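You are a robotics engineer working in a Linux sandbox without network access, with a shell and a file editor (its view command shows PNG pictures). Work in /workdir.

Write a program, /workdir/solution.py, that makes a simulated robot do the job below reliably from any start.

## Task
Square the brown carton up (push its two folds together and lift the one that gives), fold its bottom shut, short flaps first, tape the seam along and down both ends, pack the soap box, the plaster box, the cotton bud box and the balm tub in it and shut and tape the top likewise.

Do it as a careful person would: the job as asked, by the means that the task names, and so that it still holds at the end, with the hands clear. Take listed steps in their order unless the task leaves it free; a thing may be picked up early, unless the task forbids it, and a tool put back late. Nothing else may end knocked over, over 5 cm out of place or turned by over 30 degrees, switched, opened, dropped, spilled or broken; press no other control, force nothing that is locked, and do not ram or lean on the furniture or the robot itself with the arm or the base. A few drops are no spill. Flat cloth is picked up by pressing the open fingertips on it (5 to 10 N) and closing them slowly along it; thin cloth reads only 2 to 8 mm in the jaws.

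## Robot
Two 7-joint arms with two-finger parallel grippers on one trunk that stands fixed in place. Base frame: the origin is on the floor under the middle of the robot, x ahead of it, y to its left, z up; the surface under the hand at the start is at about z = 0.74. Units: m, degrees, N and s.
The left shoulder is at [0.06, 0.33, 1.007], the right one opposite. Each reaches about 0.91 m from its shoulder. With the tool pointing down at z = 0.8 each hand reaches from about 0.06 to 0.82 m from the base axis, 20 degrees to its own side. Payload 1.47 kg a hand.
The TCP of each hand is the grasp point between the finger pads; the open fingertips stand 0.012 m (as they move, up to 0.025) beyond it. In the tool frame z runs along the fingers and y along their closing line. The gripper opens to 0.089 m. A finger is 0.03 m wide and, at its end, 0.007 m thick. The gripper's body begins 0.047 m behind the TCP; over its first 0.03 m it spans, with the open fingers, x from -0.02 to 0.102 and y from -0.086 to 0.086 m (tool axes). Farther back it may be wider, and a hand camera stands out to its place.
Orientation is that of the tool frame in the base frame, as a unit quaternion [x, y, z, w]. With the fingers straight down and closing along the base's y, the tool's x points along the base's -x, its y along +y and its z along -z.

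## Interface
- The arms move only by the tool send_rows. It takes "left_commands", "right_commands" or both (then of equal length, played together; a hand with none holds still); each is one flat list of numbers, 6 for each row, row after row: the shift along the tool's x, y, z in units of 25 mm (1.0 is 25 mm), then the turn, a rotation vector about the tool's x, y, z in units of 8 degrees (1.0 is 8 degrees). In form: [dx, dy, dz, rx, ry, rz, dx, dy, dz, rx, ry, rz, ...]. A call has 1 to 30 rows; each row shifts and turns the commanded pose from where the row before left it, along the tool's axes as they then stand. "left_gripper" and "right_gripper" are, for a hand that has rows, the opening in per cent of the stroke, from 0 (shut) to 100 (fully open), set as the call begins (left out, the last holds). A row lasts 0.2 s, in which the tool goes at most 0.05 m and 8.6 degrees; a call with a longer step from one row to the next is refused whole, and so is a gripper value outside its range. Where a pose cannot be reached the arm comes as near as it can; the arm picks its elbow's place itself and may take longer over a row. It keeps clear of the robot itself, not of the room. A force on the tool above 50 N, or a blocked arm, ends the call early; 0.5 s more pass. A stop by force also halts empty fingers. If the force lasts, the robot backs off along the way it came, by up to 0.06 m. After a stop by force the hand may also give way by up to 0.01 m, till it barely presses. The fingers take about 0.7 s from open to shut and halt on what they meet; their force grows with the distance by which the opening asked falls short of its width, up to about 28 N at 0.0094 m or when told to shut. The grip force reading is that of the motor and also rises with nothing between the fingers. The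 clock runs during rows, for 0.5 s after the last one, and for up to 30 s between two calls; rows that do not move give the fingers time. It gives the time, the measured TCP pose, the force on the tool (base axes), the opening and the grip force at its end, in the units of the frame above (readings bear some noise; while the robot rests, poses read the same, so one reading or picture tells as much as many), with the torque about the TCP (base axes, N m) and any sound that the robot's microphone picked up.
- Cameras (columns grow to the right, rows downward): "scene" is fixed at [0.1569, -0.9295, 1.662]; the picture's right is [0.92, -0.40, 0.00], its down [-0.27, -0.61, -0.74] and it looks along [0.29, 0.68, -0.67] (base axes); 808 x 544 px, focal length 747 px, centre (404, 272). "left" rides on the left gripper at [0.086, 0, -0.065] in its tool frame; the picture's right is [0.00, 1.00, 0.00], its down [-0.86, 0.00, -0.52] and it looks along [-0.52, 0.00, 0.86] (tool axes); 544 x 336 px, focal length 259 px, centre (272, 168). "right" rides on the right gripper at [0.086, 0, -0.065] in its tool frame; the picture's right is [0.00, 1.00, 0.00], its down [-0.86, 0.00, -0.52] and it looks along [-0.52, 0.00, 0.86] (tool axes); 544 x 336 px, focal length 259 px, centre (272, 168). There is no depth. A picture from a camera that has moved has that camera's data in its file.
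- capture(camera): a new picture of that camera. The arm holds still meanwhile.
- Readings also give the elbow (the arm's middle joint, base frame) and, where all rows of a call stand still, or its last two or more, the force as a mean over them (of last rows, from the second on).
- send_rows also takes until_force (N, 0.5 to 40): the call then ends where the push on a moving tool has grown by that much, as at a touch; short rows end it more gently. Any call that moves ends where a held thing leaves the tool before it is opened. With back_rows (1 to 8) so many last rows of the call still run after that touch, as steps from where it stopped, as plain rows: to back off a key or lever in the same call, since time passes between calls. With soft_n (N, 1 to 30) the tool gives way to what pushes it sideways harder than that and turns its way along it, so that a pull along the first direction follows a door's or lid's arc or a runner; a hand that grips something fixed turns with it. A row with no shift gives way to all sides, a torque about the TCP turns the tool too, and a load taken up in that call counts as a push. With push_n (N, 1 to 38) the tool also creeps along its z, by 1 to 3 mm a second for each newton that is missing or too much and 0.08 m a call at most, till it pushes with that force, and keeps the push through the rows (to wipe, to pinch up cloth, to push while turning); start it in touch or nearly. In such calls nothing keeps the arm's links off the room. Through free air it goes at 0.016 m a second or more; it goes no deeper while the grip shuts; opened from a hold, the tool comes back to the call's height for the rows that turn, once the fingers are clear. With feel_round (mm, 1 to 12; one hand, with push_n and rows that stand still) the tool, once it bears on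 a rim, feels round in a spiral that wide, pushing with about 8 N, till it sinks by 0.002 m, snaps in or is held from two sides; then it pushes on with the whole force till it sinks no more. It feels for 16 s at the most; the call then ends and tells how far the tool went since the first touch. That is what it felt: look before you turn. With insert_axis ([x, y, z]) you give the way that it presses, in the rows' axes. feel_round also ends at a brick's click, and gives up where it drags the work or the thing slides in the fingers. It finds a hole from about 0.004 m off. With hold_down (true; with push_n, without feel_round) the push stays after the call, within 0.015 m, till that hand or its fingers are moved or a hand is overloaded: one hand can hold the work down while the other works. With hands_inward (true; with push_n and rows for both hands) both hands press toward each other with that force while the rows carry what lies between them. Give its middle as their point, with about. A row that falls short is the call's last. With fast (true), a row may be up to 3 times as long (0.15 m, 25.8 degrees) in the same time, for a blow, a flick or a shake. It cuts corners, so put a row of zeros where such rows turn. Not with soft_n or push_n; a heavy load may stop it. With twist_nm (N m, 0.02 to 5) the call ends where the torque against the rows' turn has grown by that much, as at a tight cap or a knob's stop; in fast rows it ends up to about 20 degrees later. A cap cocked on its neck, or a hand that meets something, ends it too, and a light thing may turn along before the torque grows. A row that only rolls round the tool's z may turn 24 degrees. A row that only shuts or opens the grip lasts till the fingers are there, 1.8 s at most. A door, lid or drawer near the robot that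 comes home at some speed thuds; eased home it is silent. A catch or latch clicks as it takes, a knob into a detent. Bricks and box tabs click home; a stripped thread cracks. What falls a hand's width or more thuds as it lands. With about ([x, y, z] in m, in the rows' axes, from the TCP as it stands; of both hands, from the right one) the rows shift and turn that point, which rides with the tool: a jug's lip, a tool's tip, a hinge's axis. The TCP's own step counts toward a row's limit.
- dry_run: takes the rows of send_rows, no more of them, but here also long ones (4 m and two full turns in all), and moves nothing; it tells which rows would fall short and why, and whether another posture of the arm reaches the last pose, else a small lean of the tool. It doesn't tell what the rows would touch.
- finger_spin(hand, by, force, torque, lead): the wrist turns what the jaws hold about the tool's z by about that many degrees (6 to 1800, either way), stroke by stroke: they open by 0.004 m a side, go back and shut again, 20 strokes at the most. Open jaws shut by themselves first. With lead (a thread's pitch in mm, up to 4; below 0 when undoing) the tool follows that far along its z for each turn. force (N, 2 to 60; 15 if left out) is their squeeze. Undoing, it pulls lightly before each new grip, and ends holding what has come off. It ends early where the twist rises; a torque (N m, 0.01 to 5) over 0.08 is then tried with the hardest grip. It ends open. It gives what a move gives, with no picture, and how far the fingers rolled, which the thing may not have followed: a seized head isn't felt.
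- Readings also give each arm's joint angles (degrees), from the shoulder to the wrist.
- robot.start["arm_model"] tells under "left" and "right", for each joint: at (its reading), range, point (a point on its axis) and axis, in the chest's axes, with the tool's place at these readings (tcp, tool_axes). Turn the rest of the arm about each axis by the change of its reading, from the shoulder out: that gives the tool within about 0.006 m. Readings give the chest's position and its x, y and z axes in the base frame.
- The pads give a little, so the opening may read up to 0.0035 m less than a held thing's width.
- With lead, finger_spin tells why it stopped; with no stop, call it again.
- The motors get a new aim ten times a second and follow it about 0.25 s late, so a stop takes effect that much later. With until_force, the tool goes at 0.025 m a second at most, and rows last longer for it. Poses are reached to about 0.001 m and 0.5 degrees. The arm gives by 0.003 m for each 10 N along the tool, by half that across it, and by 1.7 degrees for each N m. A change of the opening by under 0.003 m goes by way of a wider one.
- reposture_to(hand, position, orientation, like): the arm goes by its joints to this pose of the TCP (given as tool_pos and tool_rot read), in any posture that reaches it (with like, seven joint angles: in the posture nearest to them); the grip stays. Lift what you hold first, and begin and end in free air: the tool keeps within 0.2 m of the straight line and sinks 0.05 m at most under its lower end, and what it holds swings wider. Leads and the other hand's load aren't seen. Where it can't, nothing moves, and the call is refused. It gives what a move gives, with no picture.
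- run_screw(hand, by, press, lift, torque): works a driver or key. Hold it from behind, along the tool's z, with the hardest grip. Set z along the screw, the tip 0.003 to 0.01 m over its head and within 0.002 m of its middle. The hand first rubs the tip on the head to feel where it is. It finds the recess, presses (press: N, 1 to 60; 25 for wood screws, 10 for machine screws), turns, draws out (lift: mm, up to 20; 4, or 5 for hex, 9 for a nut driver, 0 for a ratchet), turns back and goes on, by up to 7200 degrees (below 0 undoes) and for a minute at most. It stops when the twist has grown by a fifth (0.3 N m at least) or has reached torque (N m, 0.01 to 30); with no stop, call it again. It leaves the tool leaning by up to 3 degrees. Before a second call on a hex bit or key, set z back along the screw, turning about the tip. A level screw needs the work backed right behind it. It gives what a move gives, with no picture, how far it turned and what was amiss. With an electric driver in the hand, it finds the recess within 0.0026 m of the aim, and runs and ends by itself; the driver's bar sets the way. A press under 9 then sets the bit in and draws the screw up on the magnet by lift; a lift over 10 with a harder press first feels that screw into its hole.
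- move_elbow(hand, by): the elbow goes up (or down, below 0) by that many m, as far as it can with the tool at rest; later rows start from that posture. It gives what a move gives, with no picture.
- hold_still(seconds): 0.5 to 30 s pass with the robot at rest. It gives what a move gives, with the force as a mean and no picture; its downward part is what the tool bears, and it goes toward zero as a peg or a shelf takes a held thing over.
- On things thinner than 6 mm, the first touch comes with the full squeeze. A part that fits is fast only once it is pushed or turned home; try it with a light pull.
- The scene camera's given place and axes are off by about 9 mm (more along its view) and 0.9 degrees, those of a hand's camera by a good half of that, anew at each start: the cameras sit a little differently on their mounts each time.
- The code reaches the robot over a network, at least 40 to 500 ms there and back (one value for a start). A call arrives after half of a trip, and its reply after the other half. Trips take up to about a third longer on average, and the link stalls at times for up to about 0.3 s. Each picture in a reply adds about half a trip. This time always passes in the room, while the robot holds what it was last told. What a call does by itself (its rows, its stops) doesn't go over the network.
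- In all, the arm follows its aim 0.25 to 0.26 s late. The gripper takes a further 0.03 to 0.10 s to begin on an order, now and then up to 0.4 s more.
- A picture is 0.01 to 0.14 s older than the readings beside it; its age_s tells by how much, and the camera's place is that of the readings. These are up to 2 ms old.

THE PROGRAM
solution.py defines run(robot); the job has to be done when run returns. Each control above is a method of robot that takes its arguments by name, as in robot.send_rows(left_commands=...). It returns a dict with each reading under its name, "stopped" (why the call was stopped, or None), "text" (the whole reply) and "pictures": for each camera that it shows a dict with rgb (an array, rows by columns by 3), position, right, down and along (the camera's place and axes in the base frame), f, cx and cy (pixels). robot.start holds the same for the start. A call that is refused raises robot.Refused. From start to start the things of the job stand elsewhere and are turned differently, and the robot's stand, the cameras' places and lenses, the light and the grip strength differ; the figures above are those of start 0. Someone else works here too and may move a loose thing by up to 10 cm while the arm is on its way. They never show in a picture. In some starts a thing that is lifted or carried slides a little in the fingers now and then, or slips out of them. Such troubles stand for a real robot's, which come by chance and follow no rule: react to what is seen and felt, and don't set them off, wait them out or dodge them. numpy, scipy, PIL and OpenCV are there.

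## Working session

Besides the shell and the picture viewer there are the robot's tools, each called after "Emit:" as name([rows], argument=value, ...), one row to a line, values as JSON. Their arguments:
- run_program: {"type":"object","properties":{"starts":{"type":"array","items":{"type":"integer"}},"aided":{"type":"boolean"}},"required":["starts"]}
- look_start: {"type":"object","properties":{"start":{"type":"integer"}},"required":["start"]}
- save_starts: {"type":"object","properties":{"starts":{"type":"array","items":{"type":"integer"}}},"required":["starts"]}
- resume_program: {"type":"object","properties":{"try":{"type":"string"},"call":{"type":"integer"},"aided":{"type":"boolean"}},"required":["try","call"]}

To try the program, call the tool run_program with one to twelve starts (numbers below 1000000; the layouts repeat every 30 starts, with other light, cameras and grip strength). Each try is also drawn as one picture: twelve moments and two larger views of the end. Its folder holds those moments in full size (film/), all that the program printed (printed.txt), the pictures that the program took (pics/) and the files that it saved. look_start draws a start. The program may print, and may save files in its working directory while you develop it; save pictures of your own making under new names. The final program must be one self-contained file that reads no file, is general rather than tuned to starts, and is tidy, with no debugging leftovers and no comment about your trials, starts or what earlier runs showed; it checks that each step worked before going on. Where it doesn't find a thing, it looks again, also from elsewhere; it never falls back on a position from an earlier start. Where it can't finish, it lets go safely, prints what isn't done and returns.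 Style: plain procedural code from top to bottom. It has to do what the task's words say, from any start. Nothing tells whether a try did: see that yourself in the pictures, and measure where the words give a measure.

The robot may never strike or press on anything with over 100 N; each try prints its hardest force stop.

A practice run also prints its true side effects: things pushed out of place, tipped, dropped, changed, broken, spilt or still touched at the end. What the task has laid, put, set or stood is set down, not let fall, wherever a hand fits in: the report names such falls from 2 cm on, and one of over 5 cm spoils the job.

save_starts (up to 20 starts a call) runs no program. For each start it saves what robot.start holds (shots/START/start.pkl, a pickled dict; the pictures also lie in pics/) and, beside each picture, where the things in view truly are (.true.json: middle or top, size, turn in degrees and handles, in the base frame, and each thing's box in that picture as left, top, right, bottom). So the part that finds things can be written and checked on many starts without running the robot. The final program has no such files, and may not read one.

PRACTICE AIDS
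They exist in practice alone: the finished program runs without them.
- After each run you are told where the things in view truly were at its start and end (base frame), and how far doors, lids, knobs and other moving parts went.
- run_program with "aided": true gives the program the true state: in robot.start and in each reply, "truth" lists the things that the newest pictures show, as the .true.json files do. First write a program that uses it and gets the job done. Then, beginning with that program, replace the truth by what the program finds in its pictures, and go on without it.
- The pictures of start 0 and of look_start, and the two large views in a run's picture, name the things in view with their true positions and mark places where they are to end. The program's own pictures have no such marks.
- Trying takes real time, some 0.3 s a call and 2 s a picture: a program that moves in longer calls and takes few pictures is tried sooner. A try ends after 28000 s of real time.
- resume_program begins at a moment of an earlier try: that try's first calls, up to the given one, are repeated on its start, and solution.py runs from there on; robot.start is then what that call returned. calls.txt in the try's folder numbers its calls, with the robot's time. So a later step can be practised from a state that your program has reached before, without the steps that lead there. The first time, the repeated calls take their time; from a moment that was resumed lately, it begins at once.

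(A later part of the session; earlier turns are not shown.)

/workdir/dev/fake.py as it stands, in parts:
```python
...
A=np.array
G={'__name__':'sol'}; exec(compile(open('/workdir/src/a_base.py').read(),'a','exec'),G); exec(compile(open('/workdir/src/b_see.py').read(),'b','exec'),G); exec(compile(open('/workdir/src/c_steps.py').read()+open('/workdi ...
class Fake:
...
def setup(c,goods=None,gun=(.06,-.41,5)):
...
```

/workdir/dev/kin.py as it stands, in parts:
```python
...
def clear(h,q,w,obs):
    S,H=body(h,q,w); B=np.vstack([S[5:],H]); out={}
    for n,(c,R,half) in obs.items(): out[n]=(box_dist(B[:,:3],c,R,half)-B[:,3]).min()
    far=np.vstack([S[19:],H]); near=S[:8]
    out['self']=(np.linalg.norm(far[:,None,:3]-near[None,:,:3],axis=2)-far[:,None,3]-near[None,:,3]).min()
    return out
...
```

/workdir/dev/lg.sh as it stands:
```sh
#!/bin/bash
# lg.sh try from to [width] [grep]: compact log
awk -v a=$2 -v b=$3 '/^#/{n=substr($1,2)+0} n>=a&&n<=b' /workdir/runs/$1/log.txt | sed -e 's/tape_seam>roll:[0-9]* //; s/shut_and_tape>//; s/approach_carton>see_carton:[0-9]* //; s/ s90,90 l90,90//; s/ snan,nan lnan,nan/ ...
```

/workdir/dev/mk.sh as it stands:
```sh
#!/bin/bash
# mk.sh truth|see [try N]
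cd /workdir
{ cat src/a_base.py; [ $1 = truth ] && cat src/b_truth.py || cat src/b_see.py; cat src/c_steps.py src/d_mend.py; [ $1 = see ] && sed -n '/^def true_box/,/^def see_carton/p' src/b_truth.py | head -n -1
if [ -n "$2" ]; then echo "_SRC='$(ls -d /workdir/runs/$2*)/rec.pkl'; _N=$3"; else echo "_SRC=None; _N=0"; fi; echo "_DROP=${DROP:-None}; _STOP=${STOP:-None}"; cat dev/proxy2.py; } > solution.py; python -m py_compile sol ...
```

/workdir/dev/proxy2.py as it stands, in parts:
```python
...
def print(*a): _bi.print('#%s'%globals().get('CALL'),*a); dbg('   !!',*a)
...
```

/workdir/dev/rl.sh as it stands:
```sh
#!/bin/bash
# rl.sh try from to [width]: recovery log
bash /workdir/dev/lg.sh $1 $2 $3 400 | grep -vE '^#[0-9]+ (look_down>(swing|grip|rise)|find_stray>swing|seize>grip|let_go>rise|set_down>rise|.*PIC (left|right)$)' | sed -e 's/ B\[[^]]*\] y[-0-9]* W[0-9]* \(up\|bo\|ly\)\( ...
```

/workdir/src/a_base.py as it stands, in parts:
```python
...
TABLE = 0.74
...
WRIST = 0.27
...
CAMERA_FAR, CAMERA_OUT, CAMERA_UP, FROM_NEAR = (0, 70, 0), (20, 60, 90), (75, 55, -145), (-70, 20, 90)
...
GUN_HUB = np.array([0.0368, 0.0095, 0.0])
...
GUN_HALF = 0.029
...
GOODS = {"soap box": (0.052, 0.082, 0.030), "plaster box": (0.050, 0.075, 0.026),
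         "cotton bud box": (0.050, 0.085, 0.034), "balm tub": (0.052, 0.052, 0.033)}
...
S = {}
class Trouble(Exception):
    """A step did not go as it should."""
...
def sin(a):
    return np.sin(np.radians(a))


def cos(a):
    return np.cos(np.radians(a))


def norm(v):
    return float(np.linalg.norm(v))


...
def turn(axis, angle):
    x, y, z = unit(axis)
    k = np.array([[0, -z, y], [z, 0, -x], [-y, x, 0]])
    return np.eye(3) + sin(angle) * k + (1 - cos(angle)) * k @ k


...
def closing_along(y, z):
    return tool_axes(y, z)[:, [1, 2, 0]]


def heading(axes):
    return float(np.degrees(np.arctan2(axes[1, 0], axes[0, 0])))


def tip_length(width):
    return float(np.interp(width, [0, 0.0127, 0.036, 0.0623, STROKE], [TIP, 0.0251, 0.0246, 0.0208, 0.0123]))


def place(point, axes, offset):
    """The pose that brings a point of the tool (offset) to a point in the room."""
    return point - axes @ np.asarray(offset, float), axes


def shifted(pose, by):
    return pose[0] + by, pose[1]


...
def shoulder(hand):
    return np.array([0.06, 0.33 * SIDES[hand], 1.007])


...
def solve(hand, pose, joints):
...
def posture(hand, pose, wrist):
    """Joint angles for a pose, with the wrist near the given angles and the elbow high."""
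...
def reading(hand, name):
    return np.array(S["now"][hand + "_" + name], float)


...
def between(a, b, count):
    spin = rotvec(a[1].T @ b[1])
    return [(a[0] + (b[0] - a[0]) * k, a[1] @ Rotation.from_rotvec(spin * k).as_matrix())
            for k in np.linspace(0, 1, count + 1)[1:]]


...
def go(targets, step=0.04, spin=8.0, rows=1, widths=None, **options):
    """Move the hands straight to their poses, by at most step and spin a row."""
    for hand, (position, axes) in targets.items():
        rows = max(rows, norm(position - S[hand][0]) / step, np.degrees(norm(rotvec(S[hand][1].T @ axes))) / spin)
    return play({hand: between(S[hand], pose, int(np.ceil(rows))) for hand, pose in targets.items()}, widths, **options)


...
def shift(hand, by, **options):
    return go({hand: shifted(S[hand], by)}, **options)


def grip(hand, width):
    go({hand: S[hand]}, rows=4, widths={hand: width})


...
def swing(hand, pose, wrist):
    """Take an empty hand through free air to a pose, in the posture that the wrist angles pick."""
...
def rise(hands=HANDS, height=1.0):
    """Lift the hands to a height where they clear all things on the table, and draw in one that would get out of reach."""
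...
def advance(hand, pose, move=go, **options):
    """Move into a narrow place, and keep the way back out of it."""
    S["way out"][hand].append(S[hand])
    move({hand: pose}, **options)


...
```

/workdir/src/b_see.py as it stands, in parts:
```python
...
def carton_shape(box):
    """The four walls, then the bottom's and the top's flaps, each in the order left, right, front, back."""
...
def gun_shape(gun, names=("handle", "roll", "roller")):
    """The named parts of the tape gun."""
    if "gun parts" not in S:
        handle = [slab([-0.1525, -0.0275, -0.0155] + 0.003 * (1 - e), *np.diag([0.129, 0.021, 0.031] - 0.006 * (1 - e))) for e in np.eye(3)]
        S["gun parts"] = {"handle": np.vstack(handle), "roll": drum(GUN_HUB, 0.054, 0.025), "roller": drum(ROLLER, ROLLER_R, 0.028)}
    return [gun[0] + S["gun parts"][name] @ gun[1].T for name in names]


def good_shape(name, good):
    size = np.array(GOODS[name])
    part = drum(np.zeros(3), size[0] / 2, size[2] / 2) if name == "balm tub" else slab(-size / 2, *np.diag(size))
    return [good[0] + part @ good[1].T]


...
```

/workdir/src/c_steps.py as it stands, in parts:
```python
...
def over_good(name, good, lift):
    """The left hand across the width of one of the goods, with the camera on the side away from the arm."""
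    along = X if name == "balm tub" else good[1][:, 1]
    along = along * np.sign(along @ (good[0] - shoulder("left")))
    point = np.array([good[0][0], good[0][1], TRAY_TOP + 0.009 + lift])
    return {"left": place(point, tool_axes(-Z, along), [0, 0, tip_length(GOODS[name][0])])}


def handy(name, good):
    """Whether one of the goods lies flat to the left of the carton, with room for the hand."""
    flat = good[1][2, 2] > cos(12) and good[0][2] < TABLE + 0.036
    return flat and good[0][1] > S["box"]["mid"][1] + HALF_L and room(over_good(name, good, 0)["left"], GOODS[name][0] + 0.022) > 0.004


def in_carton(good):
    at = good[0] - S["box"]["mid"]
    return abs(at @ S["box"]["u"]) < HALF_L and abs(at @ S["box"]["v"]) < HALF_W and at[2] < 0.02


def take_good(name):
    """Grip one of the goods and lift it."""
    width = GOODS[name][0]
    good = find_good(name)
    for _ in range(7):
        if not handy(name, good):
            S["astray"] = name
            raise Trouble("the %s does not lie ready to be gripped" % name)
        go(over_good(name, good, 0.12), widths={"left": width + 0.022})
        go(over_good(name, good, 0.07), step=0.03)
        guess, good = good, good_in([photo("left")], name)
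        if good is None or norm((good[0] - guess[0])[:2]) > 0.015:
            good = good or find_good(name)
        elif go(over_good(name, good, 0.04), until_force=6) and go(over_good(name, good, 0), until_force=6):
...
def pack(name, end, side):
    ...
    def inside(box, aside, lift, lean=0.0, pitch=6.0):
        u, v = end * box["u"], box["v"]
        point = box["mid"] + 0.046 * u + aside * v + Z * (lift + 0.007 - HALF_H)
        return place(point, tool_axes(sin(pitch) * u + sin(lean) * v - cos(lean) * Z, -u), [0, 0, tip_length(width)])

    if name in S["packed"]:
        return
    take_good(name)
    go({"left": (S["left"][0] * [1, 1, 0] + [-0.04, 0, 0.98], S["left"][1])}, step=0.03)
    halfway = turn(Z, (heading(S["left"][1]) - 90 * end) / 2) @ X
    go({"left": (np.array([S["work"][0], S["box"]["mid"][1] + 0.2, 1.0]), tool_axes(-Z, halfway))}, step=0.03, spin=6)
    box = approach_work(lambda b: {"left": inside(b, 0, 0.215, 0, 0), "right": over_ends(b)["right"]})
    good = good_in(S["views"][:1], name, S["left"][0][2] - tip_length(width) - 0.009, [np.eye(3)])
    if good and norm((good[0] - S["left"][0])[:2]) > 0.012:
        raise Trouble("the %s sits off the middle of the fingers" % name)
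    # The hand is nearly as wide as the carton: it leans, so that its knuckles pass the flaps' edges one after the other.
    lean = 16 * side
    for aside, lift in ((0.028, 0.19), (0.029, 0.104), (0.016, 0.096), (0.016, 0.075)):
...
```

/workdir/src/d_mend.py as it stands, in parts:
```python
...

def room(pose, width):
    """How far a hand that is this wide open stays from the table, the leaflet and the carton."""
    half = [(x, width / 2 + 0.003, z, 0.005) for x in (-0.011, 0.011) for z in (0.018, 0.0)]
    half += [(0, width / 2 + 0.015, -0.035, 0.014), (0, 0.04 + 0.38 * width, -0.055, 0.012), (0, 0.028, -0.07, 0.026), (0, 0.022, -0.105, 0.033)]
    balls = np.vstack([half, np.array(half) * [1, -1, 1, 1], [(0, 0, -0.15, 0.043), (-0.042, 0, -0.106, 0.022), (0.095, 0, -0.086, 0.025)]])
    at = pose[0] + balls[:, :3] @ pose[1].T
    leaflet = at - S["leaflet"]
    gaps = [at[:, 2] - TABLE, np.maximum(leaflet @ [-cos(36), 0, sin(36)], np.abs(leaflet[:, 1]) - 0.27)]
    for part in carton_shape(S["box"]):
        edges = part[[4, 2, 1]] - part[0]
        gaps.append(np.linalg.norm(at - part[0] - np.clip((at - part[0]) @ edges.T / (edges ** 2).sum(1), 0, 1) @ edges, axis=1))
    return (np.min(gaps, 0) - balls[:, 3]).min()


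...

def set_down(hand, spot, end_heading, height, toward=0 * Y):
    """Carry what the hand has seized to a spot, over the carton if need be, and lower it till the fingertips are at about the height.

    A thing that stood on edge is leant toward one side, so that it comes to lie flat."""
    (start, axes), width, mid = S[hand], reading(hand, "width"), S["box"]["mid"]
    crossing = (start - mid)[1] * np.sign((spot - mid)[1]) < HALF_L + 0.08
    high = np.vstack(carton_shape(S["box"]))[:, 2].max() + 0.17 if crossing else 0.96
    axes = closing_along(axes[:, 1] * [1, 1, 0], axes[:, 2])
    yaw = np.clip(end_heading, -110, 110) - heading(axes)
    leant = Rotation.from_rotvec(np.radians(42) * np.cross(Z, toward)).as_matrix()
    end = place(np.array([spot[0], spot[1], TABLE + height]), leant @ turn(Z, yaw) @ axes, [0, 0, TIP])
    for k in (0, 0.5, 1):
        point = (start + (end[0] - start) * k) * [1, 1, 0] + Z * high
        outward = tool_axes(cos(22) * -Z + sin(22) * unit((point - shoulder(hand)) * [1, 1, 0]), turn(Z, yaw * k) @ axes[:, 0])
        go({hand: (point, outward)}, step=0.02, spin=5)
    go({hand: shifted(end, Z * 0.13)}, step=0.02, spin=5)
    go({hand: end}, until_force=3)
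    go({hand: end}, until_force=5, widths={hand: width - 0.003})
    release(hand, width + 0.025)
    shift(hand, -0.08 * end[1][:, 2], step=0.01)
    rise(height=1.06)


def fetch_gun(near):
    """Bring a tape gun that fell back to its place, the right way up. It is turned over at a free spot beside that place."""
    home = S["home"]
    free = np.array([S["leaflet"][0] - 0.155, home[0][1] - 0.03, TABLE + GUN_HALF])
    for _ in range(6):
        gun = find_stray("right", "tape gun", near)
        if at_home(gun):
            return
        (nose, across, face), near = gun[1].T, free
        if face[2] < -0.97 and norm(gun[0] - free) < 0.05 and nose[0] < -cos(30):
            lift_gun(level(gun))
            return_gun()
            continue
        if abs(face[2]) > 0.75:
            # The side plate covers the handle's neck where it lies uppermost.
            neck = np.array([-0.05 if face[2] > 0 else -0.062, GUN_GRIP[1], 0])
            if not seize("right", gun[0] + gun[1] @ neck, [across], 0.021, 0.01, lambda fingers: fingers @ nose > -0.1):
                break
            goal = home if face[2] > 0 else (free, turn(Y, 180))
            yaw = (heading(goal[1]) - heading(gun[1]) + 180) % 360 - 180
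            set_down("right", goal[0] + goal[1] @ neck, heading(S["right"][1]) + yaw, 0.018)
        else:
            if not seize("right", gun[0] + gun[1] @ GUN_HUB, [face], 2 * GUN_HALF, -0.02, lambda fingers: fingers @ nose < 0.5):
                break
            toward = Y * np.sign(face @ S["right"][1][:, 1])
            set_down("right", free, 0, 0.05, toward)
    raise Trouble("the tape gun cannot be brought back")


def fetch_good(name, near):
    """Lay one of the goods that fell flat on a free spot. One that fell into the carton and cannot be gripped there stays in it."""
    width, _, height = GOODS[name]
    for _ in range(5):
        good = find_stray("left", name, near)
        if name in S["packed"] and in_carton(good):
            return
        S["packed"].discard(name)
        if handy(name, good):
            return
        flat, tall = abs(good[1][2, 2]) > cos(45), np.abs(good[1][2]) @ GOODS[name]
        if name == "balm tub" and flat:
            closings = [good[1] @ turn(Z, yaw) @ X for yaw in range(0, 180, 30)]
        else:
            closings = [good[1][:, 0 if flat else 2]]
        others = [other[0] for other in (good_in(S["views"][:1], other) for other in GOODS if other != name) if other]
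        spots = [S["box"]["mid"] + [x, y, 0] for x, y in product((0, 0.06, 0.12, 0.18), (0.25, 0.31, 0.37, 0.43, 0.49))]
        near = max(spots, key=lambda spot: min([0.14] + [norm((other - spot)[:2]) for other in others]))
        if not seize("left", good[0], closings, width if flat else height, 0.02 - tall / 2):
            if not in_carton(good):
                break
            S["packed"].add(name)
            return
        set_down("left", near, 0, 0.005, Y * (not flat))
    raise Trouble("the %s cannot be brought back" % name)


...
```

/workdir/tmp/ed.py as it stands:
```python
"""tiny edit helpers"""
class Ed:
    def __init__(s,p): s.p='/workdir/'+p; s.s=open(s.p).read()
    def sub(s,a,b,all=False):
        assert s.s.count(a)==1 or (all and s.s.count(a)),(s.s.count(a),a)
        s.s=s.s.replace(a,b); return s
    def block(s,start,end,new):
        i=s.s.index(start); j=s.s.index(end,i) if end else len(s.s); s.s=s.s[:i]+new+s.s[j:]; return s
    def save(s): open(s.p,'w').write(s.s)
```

View /workdir/tmp/m.png

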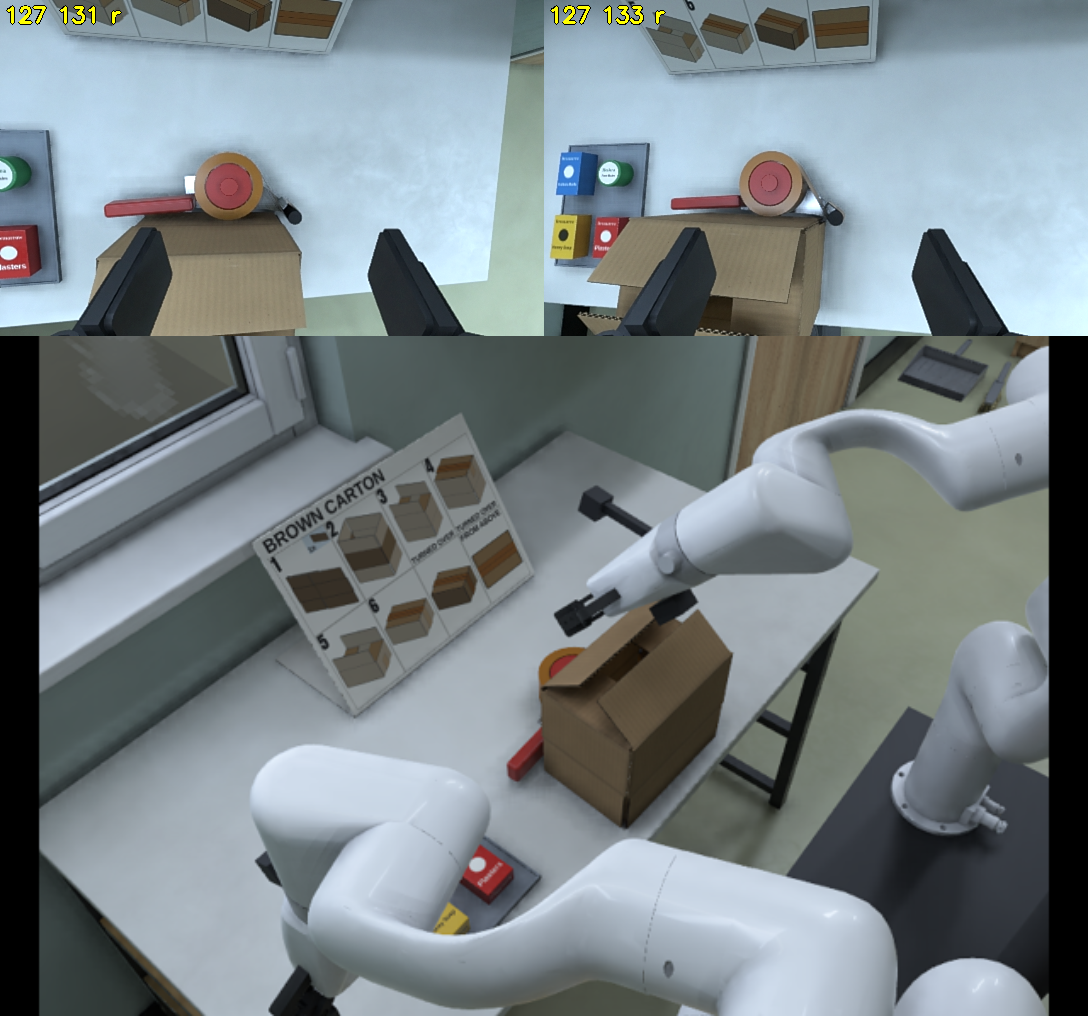

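```bash
cd /workdir; cat > tmp/e.py <<'E'
import sys; sys.path.insert(0,'/workdir/tmp')
from ed import Ed
e=Ed('src/d_mend.py')
e.block('def room(pose, width):','def set_down(','''def distances(points):
    """How far each of the points is from the leaflet and the carton."""
    leaflet = points - S["leaflet"]
    gaps = [np.maximum(leaflet @ [-cos(36), 0, sin(36)], np.abs(leaflet[:, 1]) - 0.27)]
    for part in carton_shape(S["box"]):
        edges = part[[4, 2, 1]] - part[0]
        gaps.append(np.linalg.norm(points - part[0] - np.clip((points - part[0]) @ edges.T / (edges ** 2).sum(1), 0, 1) @ edges, axis=1))
    return np.min(gaps, 0)


def room(poses, width):
    """How far a hand that is this wide open stays from the table, the leaflet and the carton."""
    half = [(x, width / 2 + 0.003, z, 0.005) for x in (-0.011, 0.011) for z in (0.018, 0.0)]
    half += [(0, width / 2 + 0.015, -0.035, 0.014), (0, 0.04 + 0.38 * width, -0.055, 0.012), (0, 0.028, -0.07, 0.026), (0, 0.022, -0.105, 0.033)]
    balls = np.vstack([half, np.array(half) * [1, -1, 1, 1], [(0, 0, -0.15, 0.043), (-0.042, 0, -0.106, 0.022), (0.095, 0, -0.086, 0.025)]])
    at = np.vstack([position + balls[:, :3] @ axes.T for position, axes in poses])
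    return (np.minimum(distances(at), at[:, 2] - TABLE) - np.tile(balls[:, 3], len(poses))).min()


def reach_in(hand, points, closings, opening, depth=0.0, leans=lambda fingers: True):
    """Bring the fingertips a depth past the first of the points, closing along one of the lines.

    The hand is as upright as there is room for at all the points. Returns whether there was room."""
    options = []
    for closing, sign, pitch, roll in product(closings, (1, -1), range(-45, 46, 15), range(-30, 31, 10)):
        axes = closing_along(sign * closing, -Z) @ turn(Y, pitch) @ turn(X, roll)
        poses = [place(point, axes, [0, 0, tip_length(opening - 0.02) - depth]) for point in points]
        arms = [norm(position - WRIST * axes[:, 2] - shoulder(hand)) for position, _ in poses]
        if axes[0, 0] > -0.1 and axes[2, 2] < -0.6 and leans(axes[:, 2]) and 0.3 < min(arms) <= max(arms) < 0.68:
            spare = room([shifted(pose, -back * axes[:, 2]) for pose, back in product(poses, (0, 0.03, 0.06, 0.1))], opening)
            options.append((2 * abs(roll) + abs(pitch) + 50 * axes[2, 2] - 8000 * min(spare, 0.008), spare, poses[0]))
    _, spare, pose = min(options, key=lambda option: option[0], default=(0, -1, None))
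    if spare < -0.003:
        return False
    ready = shifted(pose, -0.1 * pose[1][:, 2])
    swing(hand, shifted(ready, Z * max(0, 1.04 - ready[0][2])), CAMERA_FAR)
    grip(hand, opening)
    advance(hand, ready, touch)
    advance(hand, pose, touch, force=6)
    return True


def seize(hand, point, closings, width, *how):
    """Grip a stray thing of this width and draw it up. Returns whether there was room for the hand."""
    if not reach_in(hand, [point], closings, width + 0.02, *how):
        return False
    grip(hand, 0)
    if abs(reading(hand, "width") - width) > 0.012:
        grip(hand, width + 0.02)
        raise Trouble("the fingers did not get the stray thing")
    S["holding"][hand], S["way out"][hand] = (width - 0.012, S[hand]), []
    shift(hand, -0.1 * S[hand][1][:, 2], step=0.008)
    return True


def shove(hand, parts, middle, goal):
    """Push a stray thing that lies too close to the carton to be gripped into the open, as nearly toward the goal as there is room for."""
    corners, outlines = np.vstack(parts), [cv2.convexHull(np.float32(part[:, :2])) for part in parts]
    middle = np.array([middle[0], middle[1], TABLE + 0.016])
    for way in sorted((turn(Z, yaw) @ X for yaw in range(0, 360, 15)), key=lambda way: way @ (middle - goal)):
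        start, end = middle, middle + 0.05 * way
        while max(cv2.pointPolygonTest(outline, start[:2], True) for outline in outlines) > -0.024:
            start = start - 0.004 * way
        gaps = [distances(corners + far * way).min() for far in (0, 0.03, 0.06, 0.1)]
        if min(gaps) > min(gaps[0], 0.02) - 0.005 and end[0] + 0.05 * way[0] > min(middle[0], S["work"][0]) - 0.01:
            if reach_in(hand, [start, middle, end], [way, np.cross(Z, way)], 0):
                shift(hand, end - start, until_force=12)
                S["way out"][hand] = []
                shift(hand, -0.015 * way, step=0.005)
                shift(hand, -0.1 * S[hand][1][:, 2], step=0.015)
                return rise(height=1.06)
    raise Trouble("the hand finds no room beside the stray thing")


''')
e.sub('''lambda fingers: fingers @ nose > -0.1):
                break
            goal = home if face[2] > 0 else (free, turn(Y, 180))
            yaw = (heading(goal[1]) - heading(gun[1]) + 180) % 360 - 180
            set_down("right", goal[0] + goal[1] @ neck, heading(S["right"][1]) + yaw, 0.018)
        else:
            if not seize("right", gun[0] + gun[1] @ GUN_HUB, [face], 2 * GUN_HALF, -0.02, lambda fingers: fingers @ nose < 0.5):
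                break
            toward = Y * np.sign(face @ S["right"][1][:, 1])
            set_down("right", free, 0, 0.05, toward)
''','''lambda fingers: fingers @ nose > -0.1):
                goal = home if face[2] > 0 else (free, turn(Y, 180))
                yaw = (heading(goal[1]) - heading(gun[1]) + 180) % 360 - 180
                set_down("right", goal[0] + goal[1] @ neck, heading(S["right"][1]) + yaw, 0.018)
                continue
        elif seize("right", hub, [face], 2 * GUN_HALF, -0.02, lambda fingers: fingers @ nose < 0.5):
            set_down("right", free, 0, 0.05, Y * np.sign(face @ S["right"][1][:, 1]))
            continue
        shove("right", gun_shape(gun), hub, home[0])
        near = hub
''').sub('''            if not seize("right", gun[0] + gun[1] @ neck''','''            if seize("right", gun[0] + gun[1] @ neck''')
e.sub('''        (nose, across, face), near = gun[1].T, free
''','''        (nose, across, face), hub, near = gun[1].T, gun[0] + gun[1] @ GUN_HUB, free
''').sub("    for _ in range(6):\n        gun = find_stray","    for _ in range(9):\n        gun = find_stray")
e.sub('''        if not seize("left", good[0], closings, width if flat else height, 0.02 - tall / 2):
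            if not in_carton(good):
                break
            S["packed"].add(name)
            return
        set_down("left", near, 0, 0.005, Y * (not flat))
''','''        if seize("left", good[0], closings, width if flat else height, 0.02 - tall / 2):
            set_down("left", near, 0, 0.005, Y * (not flat))
        elif in_carton(good):
            S["packed"].add(name)
            return
        else:
            shove("left", good_shape(name, good), good[0], near)
            near = good[0]
''').sub("    for _ in range(5):\n        good = find_stray","    for _ in range(7):\n        good = find_stray")
e.save()
e=Ed('src/c_steps.py')
e.sub('room(over_good(name, good, 0)["left"], GOODS','room([over_good(name, good, 0)["left"]], GOODS')
e.sub('''    go({"left": (S["left"][0] * [1, 1, 0] + [-0.04, 0, 0.98], S["left"][1])}, step=0.03)
''','''    x, y = S["left"][0][:2]
    go({"left": (np.array([max(x - 0.04, min(x, S["work"][0])), y, 0.98]), S["left"][1])}, step=0.03)
''').save()
E
python tmp/e.py; STOP="'fetch_gun'" DROP="(113,6)" bash dev/mk.sh see 062_start127 133
```

```text
(no output)
```

Emit:
resume_program(try="062_start127", call=133, aided=true)

```text
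start 127: the program ran to its end; ended at 485 s after 76 calls; force stops 0; side effects: none; picture: runs/063_start127/film.png
truly, at the start (base frame, m): brown carton middle [0.521, -0.055, 0.742], turned -90.0 degrees; soap box middle [0.474, 0.255, 0.761], turned -90.0 degrees; brown carton inside top [0.476, -0.055, 0.818], turned -90.0 degrees; plaster box middle [0.474, 0.165, 0.759], turned -90.0 degrees; cotton bud box middle [0.596, 0.255, 0.763], turned -90.0 degrees; balm tub middle [0.596, 0.165, 0.762], turned -90.0 degrees; brown carton back bottom flap middle [0.432, -0.205, 0.751], turned to 0.0 degrees (shut 90.0, open 0.0); brown carton back wall middle [0.521, -0.205, 0.751], turned to 178.0 degrees (shut 90.0, open 0.0); brown carton front bottom flap middle [0.432, -0.055, 0.742], turned to 0.0 degrees (shut 90.0, open 0.0); brown carton left bottom flap middle [0.436, -0.02, 0.748], turned to 0.0 degrees (shut 90.0, open 0.0); goods board middle [0.536, 0.21, 0.744], turned -90.0 degrees; brown carton left wall middle [0.521, -0.02, 0.748], turned to 2.0 degrees (shut 90.0, open 0.0); brown carton back top flap middle [0.61, -0.205, 0.751], turned to 0.0 degrees (shut 90.0, open 0.0); brown carton front top flap middle [0.61, -0.055, 0.742], turned to 0.0 degrees (shut 90.0, open 0.0); brown carton left top flap middle [0.606, -0.02, 0.748], turned to 0.0 degrees (shut 90.0, open 0.0); red tape gun middle [0.657, -0.441, 0.769], turned -4.0 degrees
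truly, at the end (base frame, m): brown carton middle [0.366, -0.125, 0.866], turned -92.0 degrees; soap box middle [0.474, 0.255, 0.761], turned -90.0 degrees; brown carton inside top [0.442, -0.128, 0.911], turned -92.0 degrees; plaster box middle [0.474, 0.165, 0.759], turned -90.0 degrees; cotton bud box middle [0.596, 0.255, 0.763], turned -90.0 degrees; balm tub middle [0.596, 0.165, 0.762], turned -90.0 degrees; brown carton left bottom flap middle [0.444, -0.056, 0.914], turned to 88.6 degrees (shut 90.0, open 0.0); brown carton back bottom flap middle [0.488, -0.134, 0.94], turned to 53.2 degrees (shut 90.0, open 0.0); brown carton front bottom flap middle [0.396, -0.126, 0.94], turned to 53.2 degrees (shut 90.0, open 0.0); brown carton left wall middle [0.446, -0.018, 0.866], turned to 88.0 degrees (shut 90.0, open 0.0); brown carton right bottom flap middle [0.441, -0.204, 0.914], turned to 88.6 degrees (shut 90.0, open 0.0); brown carton back wall middle [0.519, -0.135, 0.866], turned to 92.0 degrees (shut 90.0, open 0.0); brown carton right wall middle [0.438, -0.242, 0.866], turned to 88.0 degrees (shut 90.0, open 0.0); brown carton left top flap middle [0.446, -0.018, 0.782], turned to -0.0 degrees (shut 90.0, open 0.0); brown carton back top flap middle [0.518, -0.135, 0.778], turned to 1.3 degrees (shut 90.0, open 0.0); brown carton front top flap middle [0.366, -0.125, 0.778], turned to 0.4 degrees (shut 90.0, open 0.0)
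truly, parts that move: brown carton back bottom flap turns from 90 (shut) to 0 (open) degrees: 0 at the start, 0 to 90.3 on the way, 53.2 at the end; brown carton back wall turns from 90 (shut) to 0 (open) degrees: 178 at the start, 92 to 178 on the way, 92 at the end; brown carton front bottom flap turns from 90 (shut) to 0 (open) degrees: 0 at the start, 0 to 90.3 on the way, 53.2 at the end; brown carton left bottom flap turns from 90 (shut) to 0 (open) degrees: 0 at the start, 0 to 90 on the way, 88.6 at the end; brown carton left wall turns from 90 (shut) to 0 (open) degrees: 2 at the start, 2 to 88 on the way, 88 at the end; brown carton back top flap turns from 90 (shut) to 0 (open) degrees: 0 at the start, 0 to 1.3 on the way, 1.3 at the end; brown carton front top flap turns from 90 (shut) to 0 (open) degrees: 0 at the start, -0.7 to 0.4 on the way, 0.4 at the end; brown carton left top flap turns from 90 (shut) to 0 (open) degrees: 0 at the start, 0 to 0 on the way, -0 at the end
#115 Trouble: a thing slipped out of the right hand
#133 Trouble: a pose is out of the right arm's reach
#146 Trouble: a pose is out of the right arm's reach
#159 Trouble: a pose is out of the right arm's reach
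#178 Trouble: a pose is out of the right arm's reach
#191 Trouble: a pose is out of the right arm's reach
#209 Trouble: a pose is out of the right arm's reach
#209 Not done: shut and tape the bottom, lay it on its side, stand it upright, pack the soap box, pack the plaster box, pack the cotton bud box, pack the balm tub, fold the top's short flaps, shut and tape the top
calls 209
```

```bash
cd /workdir; bash dev/rl.sh $(ls runs | tail -1) 133 300 | head -64
```

```text
#133 find_stray:1278 PIC right =gun_in [564,-127,773] y-87 up0,0,10 q181 !! Trouble: a pose is out of the right arm's reach
#140 find_carton>look_down:648 PIC right =carton f87,85,50,50 q203
#146 find_stray:1278 PIC right =gun_in [564,-126,769] y-87 up0,0,10 q150 !! Trouble: a pose is out of the right arm's reach
#153 find_carton>look_down:648 PIC right =carton f87,85,50,50 q208
#159 find_stray:1278 PIC right =gun_in [566,-125,765] y-87 up0,1,10 q98 !! Trouble: a pose is out of the right arm's reach
#166 find_carton>look_down:648 PIC right =carton f87,85,49,49 q203
#173 find_stray:1278 PIC right =gun_in None q2
#178 find_stray:1278 PIC right =gun_in [563,-127,770] y-87 up0,0,10 q128 !! Trouble: a pose is out of the right arm's reach
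#185 find_carton>look_down:648 PIC right =carton f87,85,49,49 q164
#191 find_stray:1278 PIC right =gun_in [564,-127,769] y-87 up0,0,10 q88 !! Trouble: a pose is out of the right arm's reach
#198 find_carton>look_down:648 PIC right =carton f87,85,49,49 q198
#204 find_stray:1278 PIC right =gun_in None q15
#209 find_stray:1278 PIC right =gun_in [563,-127,770] y-87 up0,0,10 q113 !! Trouble: a pose is out of the right arm's reach !! Not done: shut and tape the bottom, lay it 
```

```bash
cd /workdir; sed -n 1,200p dev/fake.py
```

```text
# fake.py cx cy [thr]: run the steps on a kinematic stand-in, print reach and clearance trouble
import sys,traceback; sys.path.insert(0,'/workdir/dev')
import kin as K, numpy as np
from scipy.spatial.transform import Rotation as Rot
A=np.array
G={'__name__':'sol'}; exec(compile(open('/workdir/src/a_base.py').read(),'a','exec'),G); exec(compile(open('/workdir/src/b_see.py').read(),'b','exec'),G); exec(compile(open('/workdir/src/c_steps.py').read()+open('/workdir/src/d_mend.py').read(),'c','exec'),G)
class Fake:
    class Refused(Exception): pass
    def __init__(s,c,thr):
        s.start=dict(K._d); s.q={h:A(K._d[h+'_joint angles']) for h in ('left','right')}; s.w={h:.089 for h in s.q}
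        s.cmd={h:(A(K._d[h+'_tool_pos']),Rot.from_quat(K._d[h+'_tool_rot']).as_matrix()) for h in s.q}
        s.obs={k:v for k,v in K.room(c).items() if k in('cab','basket','shelf','leaflet','stand')}; s.thr=thr; s.bad={}; s.t=0; s.calls=0
    def where(s):
        fr=[f for f in traceback.extract_stack() if f.filename=='c' and f.name not in('run','<lambda>','shut_and_tape','attempt')]
        return '>'.join('%s:%d'%(f.name,f.lineno) for f in fr[:1])+' '+G['S'].get('box',{}).get('stance','')[:2]
    def check(s,hands):
        m={}
        for h in hands:
            for n,d in K.clear(h,s.q[h],s.w[h],s.obs).items(): m[h[0]+n]=d*1000-s.thr
            mg=K.margin([s.q[h]]); m[h[0]+'J%d'%(mg.argmin()+1)]=mg.min()-6
            m[h[0]+'sing']=K.smin(h,s.q[h])*1000-45
        m['arms']=K.between(s.q['left'],s.q['right'],s.w['left'],s.w['right'])*1000-s.thr
        for n,d in m.items():
            if d<0: b=s.bad.setdefault(s.where(),{}); b[n]=min(b.get(n,99),int(d+(6 if 'J' in n else 45 if 'sing' in n else s.thr)))
    def reply(s,text=''):
        r={'stopped':None,'text':text}; s.calls+=1
        for h,side in (('left',1),('right',-1)):
            r.update({h+'_tool_pos':s.cmd[h][0],h+'_tool_rot':Rot.from_matrix(s.cmd[h][1]).as_quat(),h+'_joint angles':s.q[h],h+'_moment':np.zeros(3),
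                      h+'_width':max(s.w[h],.022) if h=='right' else s.w[h]+.006,h+'_contact_force':A([0,12*side,12.])})
        return r
    def send_rows(s,**kw):
        hands=[h for h in s.q if h+'_commands' in kw]; rows={h:np.reshape(kw[h+'_commands'],(-1,6)) for h in hands}
        for h in hands:
            if h+'_gripper' in kw: s.w[h]=kw[h+'_gripper']*.00089
            assert len(rows[h])<=30 and np.linalg.norm(rows[h][:,:3],axis=1).max()<=2 and np.linalg.norm(rows[h][:,3:],axis=1).max()<=1.07,s.where()
        n=len(rows[hands[0]]); s.t+=.2*n+.5
        for i in range(n):
            for h in hands:
                p,R=s.cmd[h]; r=rows[h][i]; s.cmd[h]=(p+R@r[:3]*.025,R@Rot.from_rotvec(np.radians(r[3:]*8)).as_matrix())
                s.q[h]=K.track(h,s.q[h],[s.cmd[h]],1)[-1]
                e=np.linalg.norm(K.fk(h,s.q[h])[0]-s.cmd[h][0])
                if e>.004: s.bad.setdefault(s.where(),{})[h[0]+'REACH']=int(e*1000)
            if i%2 or i==n-1: s.check(hands)
        return s.reply()
    def reposture_to(s,hand,position,orientation,like):
        s.cmd[hand]=(A(position),Rot.from_quat(orientation).as_matrix()); q0=s.q[hand]; q1=K.ik(hand,s.cmd[hand],like)[0]; s.t+=3
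        for k in np.linspace(0,1,7)[1:]:
            s.q[hand]=q0+(q1-q0)*k; s.check([hand])
            z=K.hand_sph(K.fk(hand,s.q[hand]),s.w[hand]); z=(z[:,2]-z[:,3]).min()
            if z<.9: b=s.bad.setdefault(s.where(),{}); b[hand[0]+'lowswing']=min(b.get(hand[0]+'lowswing',9999),int(z*1000))
        return s.reply()
    def hold_still(s,seconds): s.t+=seconds; return s.reply()
def setup(c,goods=None,gun=(.06,-.41,5)):
    S=G['S']; X,Y,Z=np.eye(3); turn=G['turn']
    def see_carton(hands=None,*a,**k): S['views']=[0]; return S['box']
    def flat(*a): return dict(mid=A([c[0],c[1]-.075,.745]),u=Y,v=X,angle=2.,stance='lying',bottom=np.zeros(4),top=np.zeros(4))
    def see_held(*a,**k):
        tau=99; Gm=np.column_stack([[K.cd(tau),0,K.sd(tau)],[0,-1,0],[K.sd(tau),0,-K.cd(tau)]]); S['held']=(A([0,0,.0245])-Gm@G['GUN_GRIP'],Gm); return True
    def good_in(view,name,floor=.746,tilts=None):
        if tilts: return None
        if floor>.7465: return S['box']['mid']-.03*Z,np.eye(3)
        i=list(G['GOODS']).index(name); o,yaw=goods or ((.015,.265),-90)
        return A([c[0]+o[0],c[1]+o[1],.76])+turn(Z,yaw+90)@[(-.06,.06)[i>1],(.045,-.045)[i%2],0],turn(Z,yaw)
    last={}
    def roller_state(box,lean):
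        p,R=S['right']; at=p+R@(S['held'][0]+S['held'][1]@G['ROLLER'])-box['mid']; s=-at@box['u']; h=at[2]-G['HALF_H']
        a=last.get('a',0); f=last.get('f',0)
        if a==0 and h>-.002: a=25
        if a==90 and s>.118: f=0
        return dict(s=s,height=h,aside=0,lean=lean,angle=a,force=f*(K.sd(a)*Z+K.cd(a)*box['u']))
    roll=G['roll']
    def froll(box,state,by,angle,push,lean=None):
        last.update(a=angle,f=push); return roll(box,state,by,angle,push,lean)
    def seam():
        last.clear(); return seam0()
    seam0=G['tape_seam']
    G.update(see_carton=see_carton,carton_in=flat,calibrate=flat,photo=lambda h:None,coloured=lambda *a:None,blobs=lambda *a:[],gun_guesses=lambda *a:[],taped=lambda *a:True,see_held_gun=see_held,good_in=good_in,roller_state=roller_state,roll=froll,tape_seam=seam,
             gun_in=lambda *a,**k:(A([c[0]+gun[0],c[1]+gun[1],.769]),turn(Z,gun[2])))
if __name__=='__main__':
    c=(float(sys.argv[1]),float(sys.argv[2])); setup(c,gun=eval(sys.argv[4]) if len(sys.argv)>4 else (.06,-.41,5)); r=Fake(c,float(sys.argv[3]) if len(sys.argv)>3 else 15)
    try: G['run'](r)
    except Exception: print(traceback.format_exc()[-600:])
    print(c,'time %.0f calls %d'%(r.t,r.calls))
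    for k,v in r.bad.items(): print('  ',k,' '.join('%s=%d'%x for x in v.items()))
```

```bash
cd /workdir; cat > tmp/e.py <<'E'
import sys; sys.path.insert(0,'/workdir/tmp')
from ed import Ed
e=Ed('src/d_mend.py')
e.block('''            options.append((2 * abs(roll)''','def seize(','''            if spare > -0.003:
                options.append((2 * abs(roll) + abs(pitch) + 50 * axes[2, 2] - 8000 * min(spare, 0.008), poses))
    for _, poses in sorted(options, key=lambda option: option[0]):
        ready = shifted(poses[0], -0.1 * poses[0][1][:, 2])
        high = shifted(ready, Z * max(0, 1.02 - ready[0][2]))
        if reachable(hand, [high, ready] + poses):
            swing(hand, high, CAMERA_FAR)
            grip(hand, opening)
            advance(hand, ready, touch)
            advance(hand, poses[0], touch, force=6)
            return True
    return False


''')
e.sub('def reach_in(','''def reachable(hand, poses):
    """Whether the arm can go through these poses one after the other."""
    try:
        joints = posture(hand, poses[0], CAMERA_FAR)
        for a, b in zip(poses, poses[1:]):
            for pose in between(a, b, 3):
                joints = solve(hand, pose, joints)
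    except Trouble:
        return False
    return True


def reach_in(''').save()
E
python tmp/e.py
cat > dev/stray.py <<'E'
# stray.py: kinematic trial of the recoveries for many fallen poses
import sys,time; sys.argv,args=['x'],sys.argv[1:]
exec(open('/workdir/dev/fake.py').read().split("if __name__")[0])
S=G['S']; X,Y,Z=np.eye(3); turn=G['turn']
class Stop(Exception): pass
def trial(c,stance,name,pose):
    setup(c); r=Fake(c,8); S.clear()
    S.update({"robot": r, "now": r.start, "heard": [], "white": {}, "holding": {}, "way out": {h: [] for h in G['HANDS']},"astray": name, "stance": stance, "rolled": False, "strips": [], "packed": set()})
    S.update({h:G['measured'](h) for h in G['HANDS']}); x,y=c
    S.update(work=A([max(0.405, x - 0.087), max(-0.135, y - 0.155), .74]), leaflet=A([x + 0.185, y - 0.05, .74]),home=(A([x+.06,y-.41,.769]),turn(Z,5)))
    mid=G['work_spot'](stance)+Z*G['MIDDLE'][stance]; S['box']=dict(mid=mid,u=Y,v=X,angle=90.,stance=stance,bottom=A([90.]*4) if stance=='upright' else A([86,86,53,53.]),top=A([86,86,53,53.]) if stance=='upright' and name=='tape gun' else np.zeros(4))
    thing=(A([mid[0]+pose[0][0],mid[1]+pose[0][1],pose[0][2]]),pose[1])
    parts=G['gun_shape'](thing) if name=='tape gun' else G['good_shape'](name,thing)
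    P=np.vstack(parts); P=np.vstack([P]+[(p+p.mean(0))/2 for p in parts]); at=P-mid
    if G['distances'](P).min()<.002 or ((abs(at[:,0])<.08)&(abs(at[:,1])<.115)).any() or thing[0][0]<c[0]-.16: return None
    n=[0]; did=[]
    def find_stray(hand,nm,near):
        n[0]+=1
        if n[0]>1: raise Stop()
        other=G['HANDS'][hand=='left']; G['swing'](other,(A([0.35, 0.42 * G['SIDES'][other], 1.06]), G['tool_axes'](-Z, X)), G['CAMERA_FAR'])
        G['swing'](hand,(A([0.5, np.clip(thing[0][1],-.45,.45), 1.1]), G['tool_axes'](-Z, X)), G['CAMERA_FAR']); r.bad.clear(); S['views']=[0]; return thing
    G['find_stray']=find_stray; G['good_in']=lambda *a:None
    def seize(hand,point,closings,width,*how):
        G['reading']=lambda h,nm: width if nm=='width' else O['reading'](h,nm)
        ok=O['seize'](hand,point,closings,width,*how)
        if ok: did.append('seize')
        return ok
    def shove(*a): did.append('shove'); p=S[a[0]][0]; return O['shove'](*a)
    G['seize'],G['shove']=seize,shove
    try: (G['fetch_gun'](mid) if name=='tape gun' else G['fetch_good'](name,mid)); did.append('handy')
    except Stop: pass
    except G['Trouble'] as t: did.append('FAIL '+str(t)[:30])
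    return ' '.join(did),' '.join('%s=%d'%x for v in r.bad.values() for x in v.items())
O={k:G[k] for k in ('seize','shove','reading')}
rng=np.random.default_rng(int(args[1])); k=0
while k<int(args[2]):
    c=(rng.choice([.371,.421,.471,.521,.571]),rng.choice([-.055,-.005,.045])); yaw=rng.uniform(-180,180)
    if args[0]=='gun':
        name='tape gun'; stance=rng.choice(['bottom up','upright']); kind=rng.choice(['up','down','rollup','rolldown'],p=[.4,.3,.15,.15]); p=[rng.uniform(-.05,.25),rng.uniform(-.42,.25)]
        if rng.random()<.7: yaw=rng.choice([-90,90,0])+rng.normal(0,25)
        R={'up':np.eye(3),'down':turn(X,180),'rollup':turn(Y,-22)@turn(X,-90),'rolldown':turn(Y,-7)@turn(X,90)}[kind]; z={'up':.769,'down':.769,'rollup':.789,'rolldown':.785}[kind]
    else:
        name=rng.choice(list(G['GOODS'])); stance='upright'; kind=rng.choice(['flat','edge','end'],p=[.5,.3,.2]); p=[rng.uniform(-.1,.2),rng.uniform(-.1,.25)]
        R={'flat':np.eye(3),'edge':turn(Y,90),'end':turn(X,90)}[kind]; z=.74+np.abs(R[2])@G['GOODS'][name]/2
    t0=time.time(); o=trial(c,stance,name,([*p,z],turn(Z,yaw)@R))
    if o: k+=1; print('c%.2f,%.2f %s %s %s at %.2f,%.2f y%.0f: %s | %s (%.0fs)'%(*c,stance[:2],name[:4],kind,*p,yaw,*o,time.time()-t0),flush=True)
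E
(timeout 550 python dev/stray.py gun 1 36 > tmp/sg.txt 2>&1 &) ; timeout 550 python dev/stray.py good 1 30 > tmp/so.txt 2>&1; sleep 45; cat tmp/sg.txt; cat tmp/so.txt
```

```text
c0.52,-0.06 bo tape down at 0.01,-0.24 y-132: seize |  (1s)
c0.37,0.04 up tape rollup at 0.01,-0.37 y103: seize |  (1s)
c0.37,0.04 up tape down at 0.03,-0.42 y-118: seize |  (1s)
c0.52,0.04 bo tape down at 0.19,0.23 y-97: shove | rsing=27 (1s)
c0.47,-0.01 bo tape up at 0.17,0.02 y112: seize |  (1s)
c0.42,-0.06 up tape down at -0.01,-0.17 y12: seize |  (1s)
c0.52,-0.06 up tape rollup at 0.07,0.23 y-68: FAIL a pose is out of the right arm |  (0s)
c0.42,-0.06 bo tape down at -0.01,-0.27 y94: seize |  (1s)
c0.52,0.04 bo tape rollup at 0.13,-0.23 y38: seize |  (1s)
c0.52,0.04 bo tape down at -0.00,0.22 y-7: seize |  (1s)
c0.47,0.04 up tape up at -0.04,-0.30 y61: seize |  (1s)
c0.57,-0.06 up tape up at 0.13,-0.25 y95: seize |  (1s)
c0.37,-0.06 bo tape rollup at -0.03,-0.36 y-172: seize | rREACH=5 rsing=27 (1s)
c0.57,0.04 up tape up at 0.09,-0.36 y-134: seize |  (1s)
c0.42,0.04 up tape down at -0.03,-0.39 y-35: seize |  (1s)
c0.37,-0.06 bo tape up at 0.14,-0.39 y-96: seize | rshelf=-18 (1s)
c0.57,-0.06 bo tape up at 0.14,-0.29 y-57: seize |  (1s)
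c0.47,0.04 bo tape down at 0.20,-0.18 y168: seize | rshelf=-45 (1s)
c0.57,-0.06 bo tape up at 0.01,0.24 y41: seize |  (1s)
c0.42,-0.06 bo tape up at 0.11,-0.31 y-99: seize |  (0s)
c0.42,-0.06 up tape rollup at 0.16,0.06 y77: seize |  (1s)
c0.52,0.04 up tape up at 0.11,-0.18 y-173: seize |  (1s)
c0.52,0.04 bo tape up at 0.17,-0.36 y-34: seize |  (1s)
c0.42,0.04 up tape rollup at 0.10,-0.27 y109: seize |  (1s)
c0.47,0.04 bo tape up at 0.14,-0.18 y-14: seize |  (1s)
c0.57,0.04 bo tape rollup at 0.20,0.18 y17: seize |  (1s)
c0.42,-0.01 up tape down at -0.04,-0.35 y54: seize |  (1s)
c0.57,-0.06 bo tape rollup at -0.00,-0.29 y-79: seize |  (1s)
c0.52,-0.06 up tape down at 0.19,0.25 y-101: FAIL a pose is out of the right arm |  (0s)
c0.57,-0.01 bo tape rollup at 0.23,-0.31 y47: seize |  (1s)
c0.47,0.04 up tape down at 0.17,-0.13 y-68: seize |  (1s)
c0.52,-0.01 up tape up at 0.18,0.05 y-77: seize |  (1s)
c0.47,-0.06 up tape up at 0.05,0.25 y130: FAIL a pose is out of the right arm |  (0s)
c0.47,-0.01 bo tape rollup at -0.04,-0.40 y-132: seize |  (1s)
c0.57,0.04 bo tape up at 0.17,-0.17 y-104: seize |  (0s)
c0.52,-0.06 bo tape rollup at 0.05,-0.19 y-25: seize |  (0s)
c0.37,-0.06 up balm edge at -0.09,0.16 y-33: seize |  (1s)
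c0.52,-0.01 up plas flat at 0.13,-0.00 y-107: shove |  (1s)
c0.42,0.04 up cott edge at -0.06,0.19 y3: seize |  (1s)
c0.47,-0.06 up cott flat at 0.14,-0.03 y103: seize | lsing=17 (1s)
c0.57,0.04 up soap edge at 0.15,-0.00 y52: seize | lsing=39 lREACH=10 (1s)
c0.47,0.04 up plas edge at -0.03,0.17 y118: seize | lsing=39 (1s)
c0.57,0.04 up soap flat at 0.15,-0.04 y119: FAIL a pose is out of the left arm' |  (0s)
c0.37,0.04 up soap end at 0.09,0.18 y55: seize |  (1s)
c0.47,-0.06 up plas flat at 0.20,-0.01 y16: seize | lsing=39 (1s)
c0.37,-0.06 up balm edge at 0.11,-0.05 y-154: FAIL a pose is out of the left arm' |  (0s)
c0.37,0.04 up soap edge at 0.08,0.22 y99: seize | lsing=23 lREACH=25 (1s)
c0.42,-0.06 up plas flat at 0.13,0.08 y2: shove |  (1s)
c0.52,0.04 up soap flat at -0.01,0.20 y167: seize |  (1s)
c0.57,-0.06 up cott flat at -0.03,0.19 y84: seize |  (1s)
c0.37,-0.01 up plas edge at 0.11,0.08 y171: seize |  (1s)
c0.47,-0.06 up cott flat at 0.20,0.17 y-38: handy |  (0s)
c0.57,0.04 up soap flat at -0.01,0.25 y146: handy |  (0s)
c0.52,-0.06 up soap flat at 0.14,0.11 y-100: seize |  (0s)
c0.47,-0.06 up balm edge at -0.01,0.17 y84: seize | lsing=29 (0s)
c0.52,-0.06 up balm edge at 0.13,0.09 y-153: seize |  (1s)
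c0.57,0.04 up cott flat at 0.10,0.10 y-168: shove |  (1s)
c0.47,-0.06 up balm edge at -0.06,0.15 y163: seize |  (1s)
c0.52,-0.01 up balm end at 0.14,0.14 y-18: seize |  (0s)
c0.47,0.04 up plas end at 0.13,0.02 y-158: seize | lsing=6 (1s)
c0.52,-0.01 up soap edge at 0.18,0.02 y167: seize |  (1s)
c0.47,-0.06 up plas flat at -0.02,0.19 y27: shove |  (0s)
c0.57,-0.01 up cott end at 0.15,-0.04 y-134: FAIL a pose is out of the left arm' |  (0s)
c0.42,-0.01 up cott edge at -0.02,0.22 y-103: seize |  (0s)
c0.37,0.04 up plas end at -0.08,0.19 y-167: seize |  (0s)
c0.57,-0.01 up balm end at 0.11,0.19 y-26: seize |  (0s)
```

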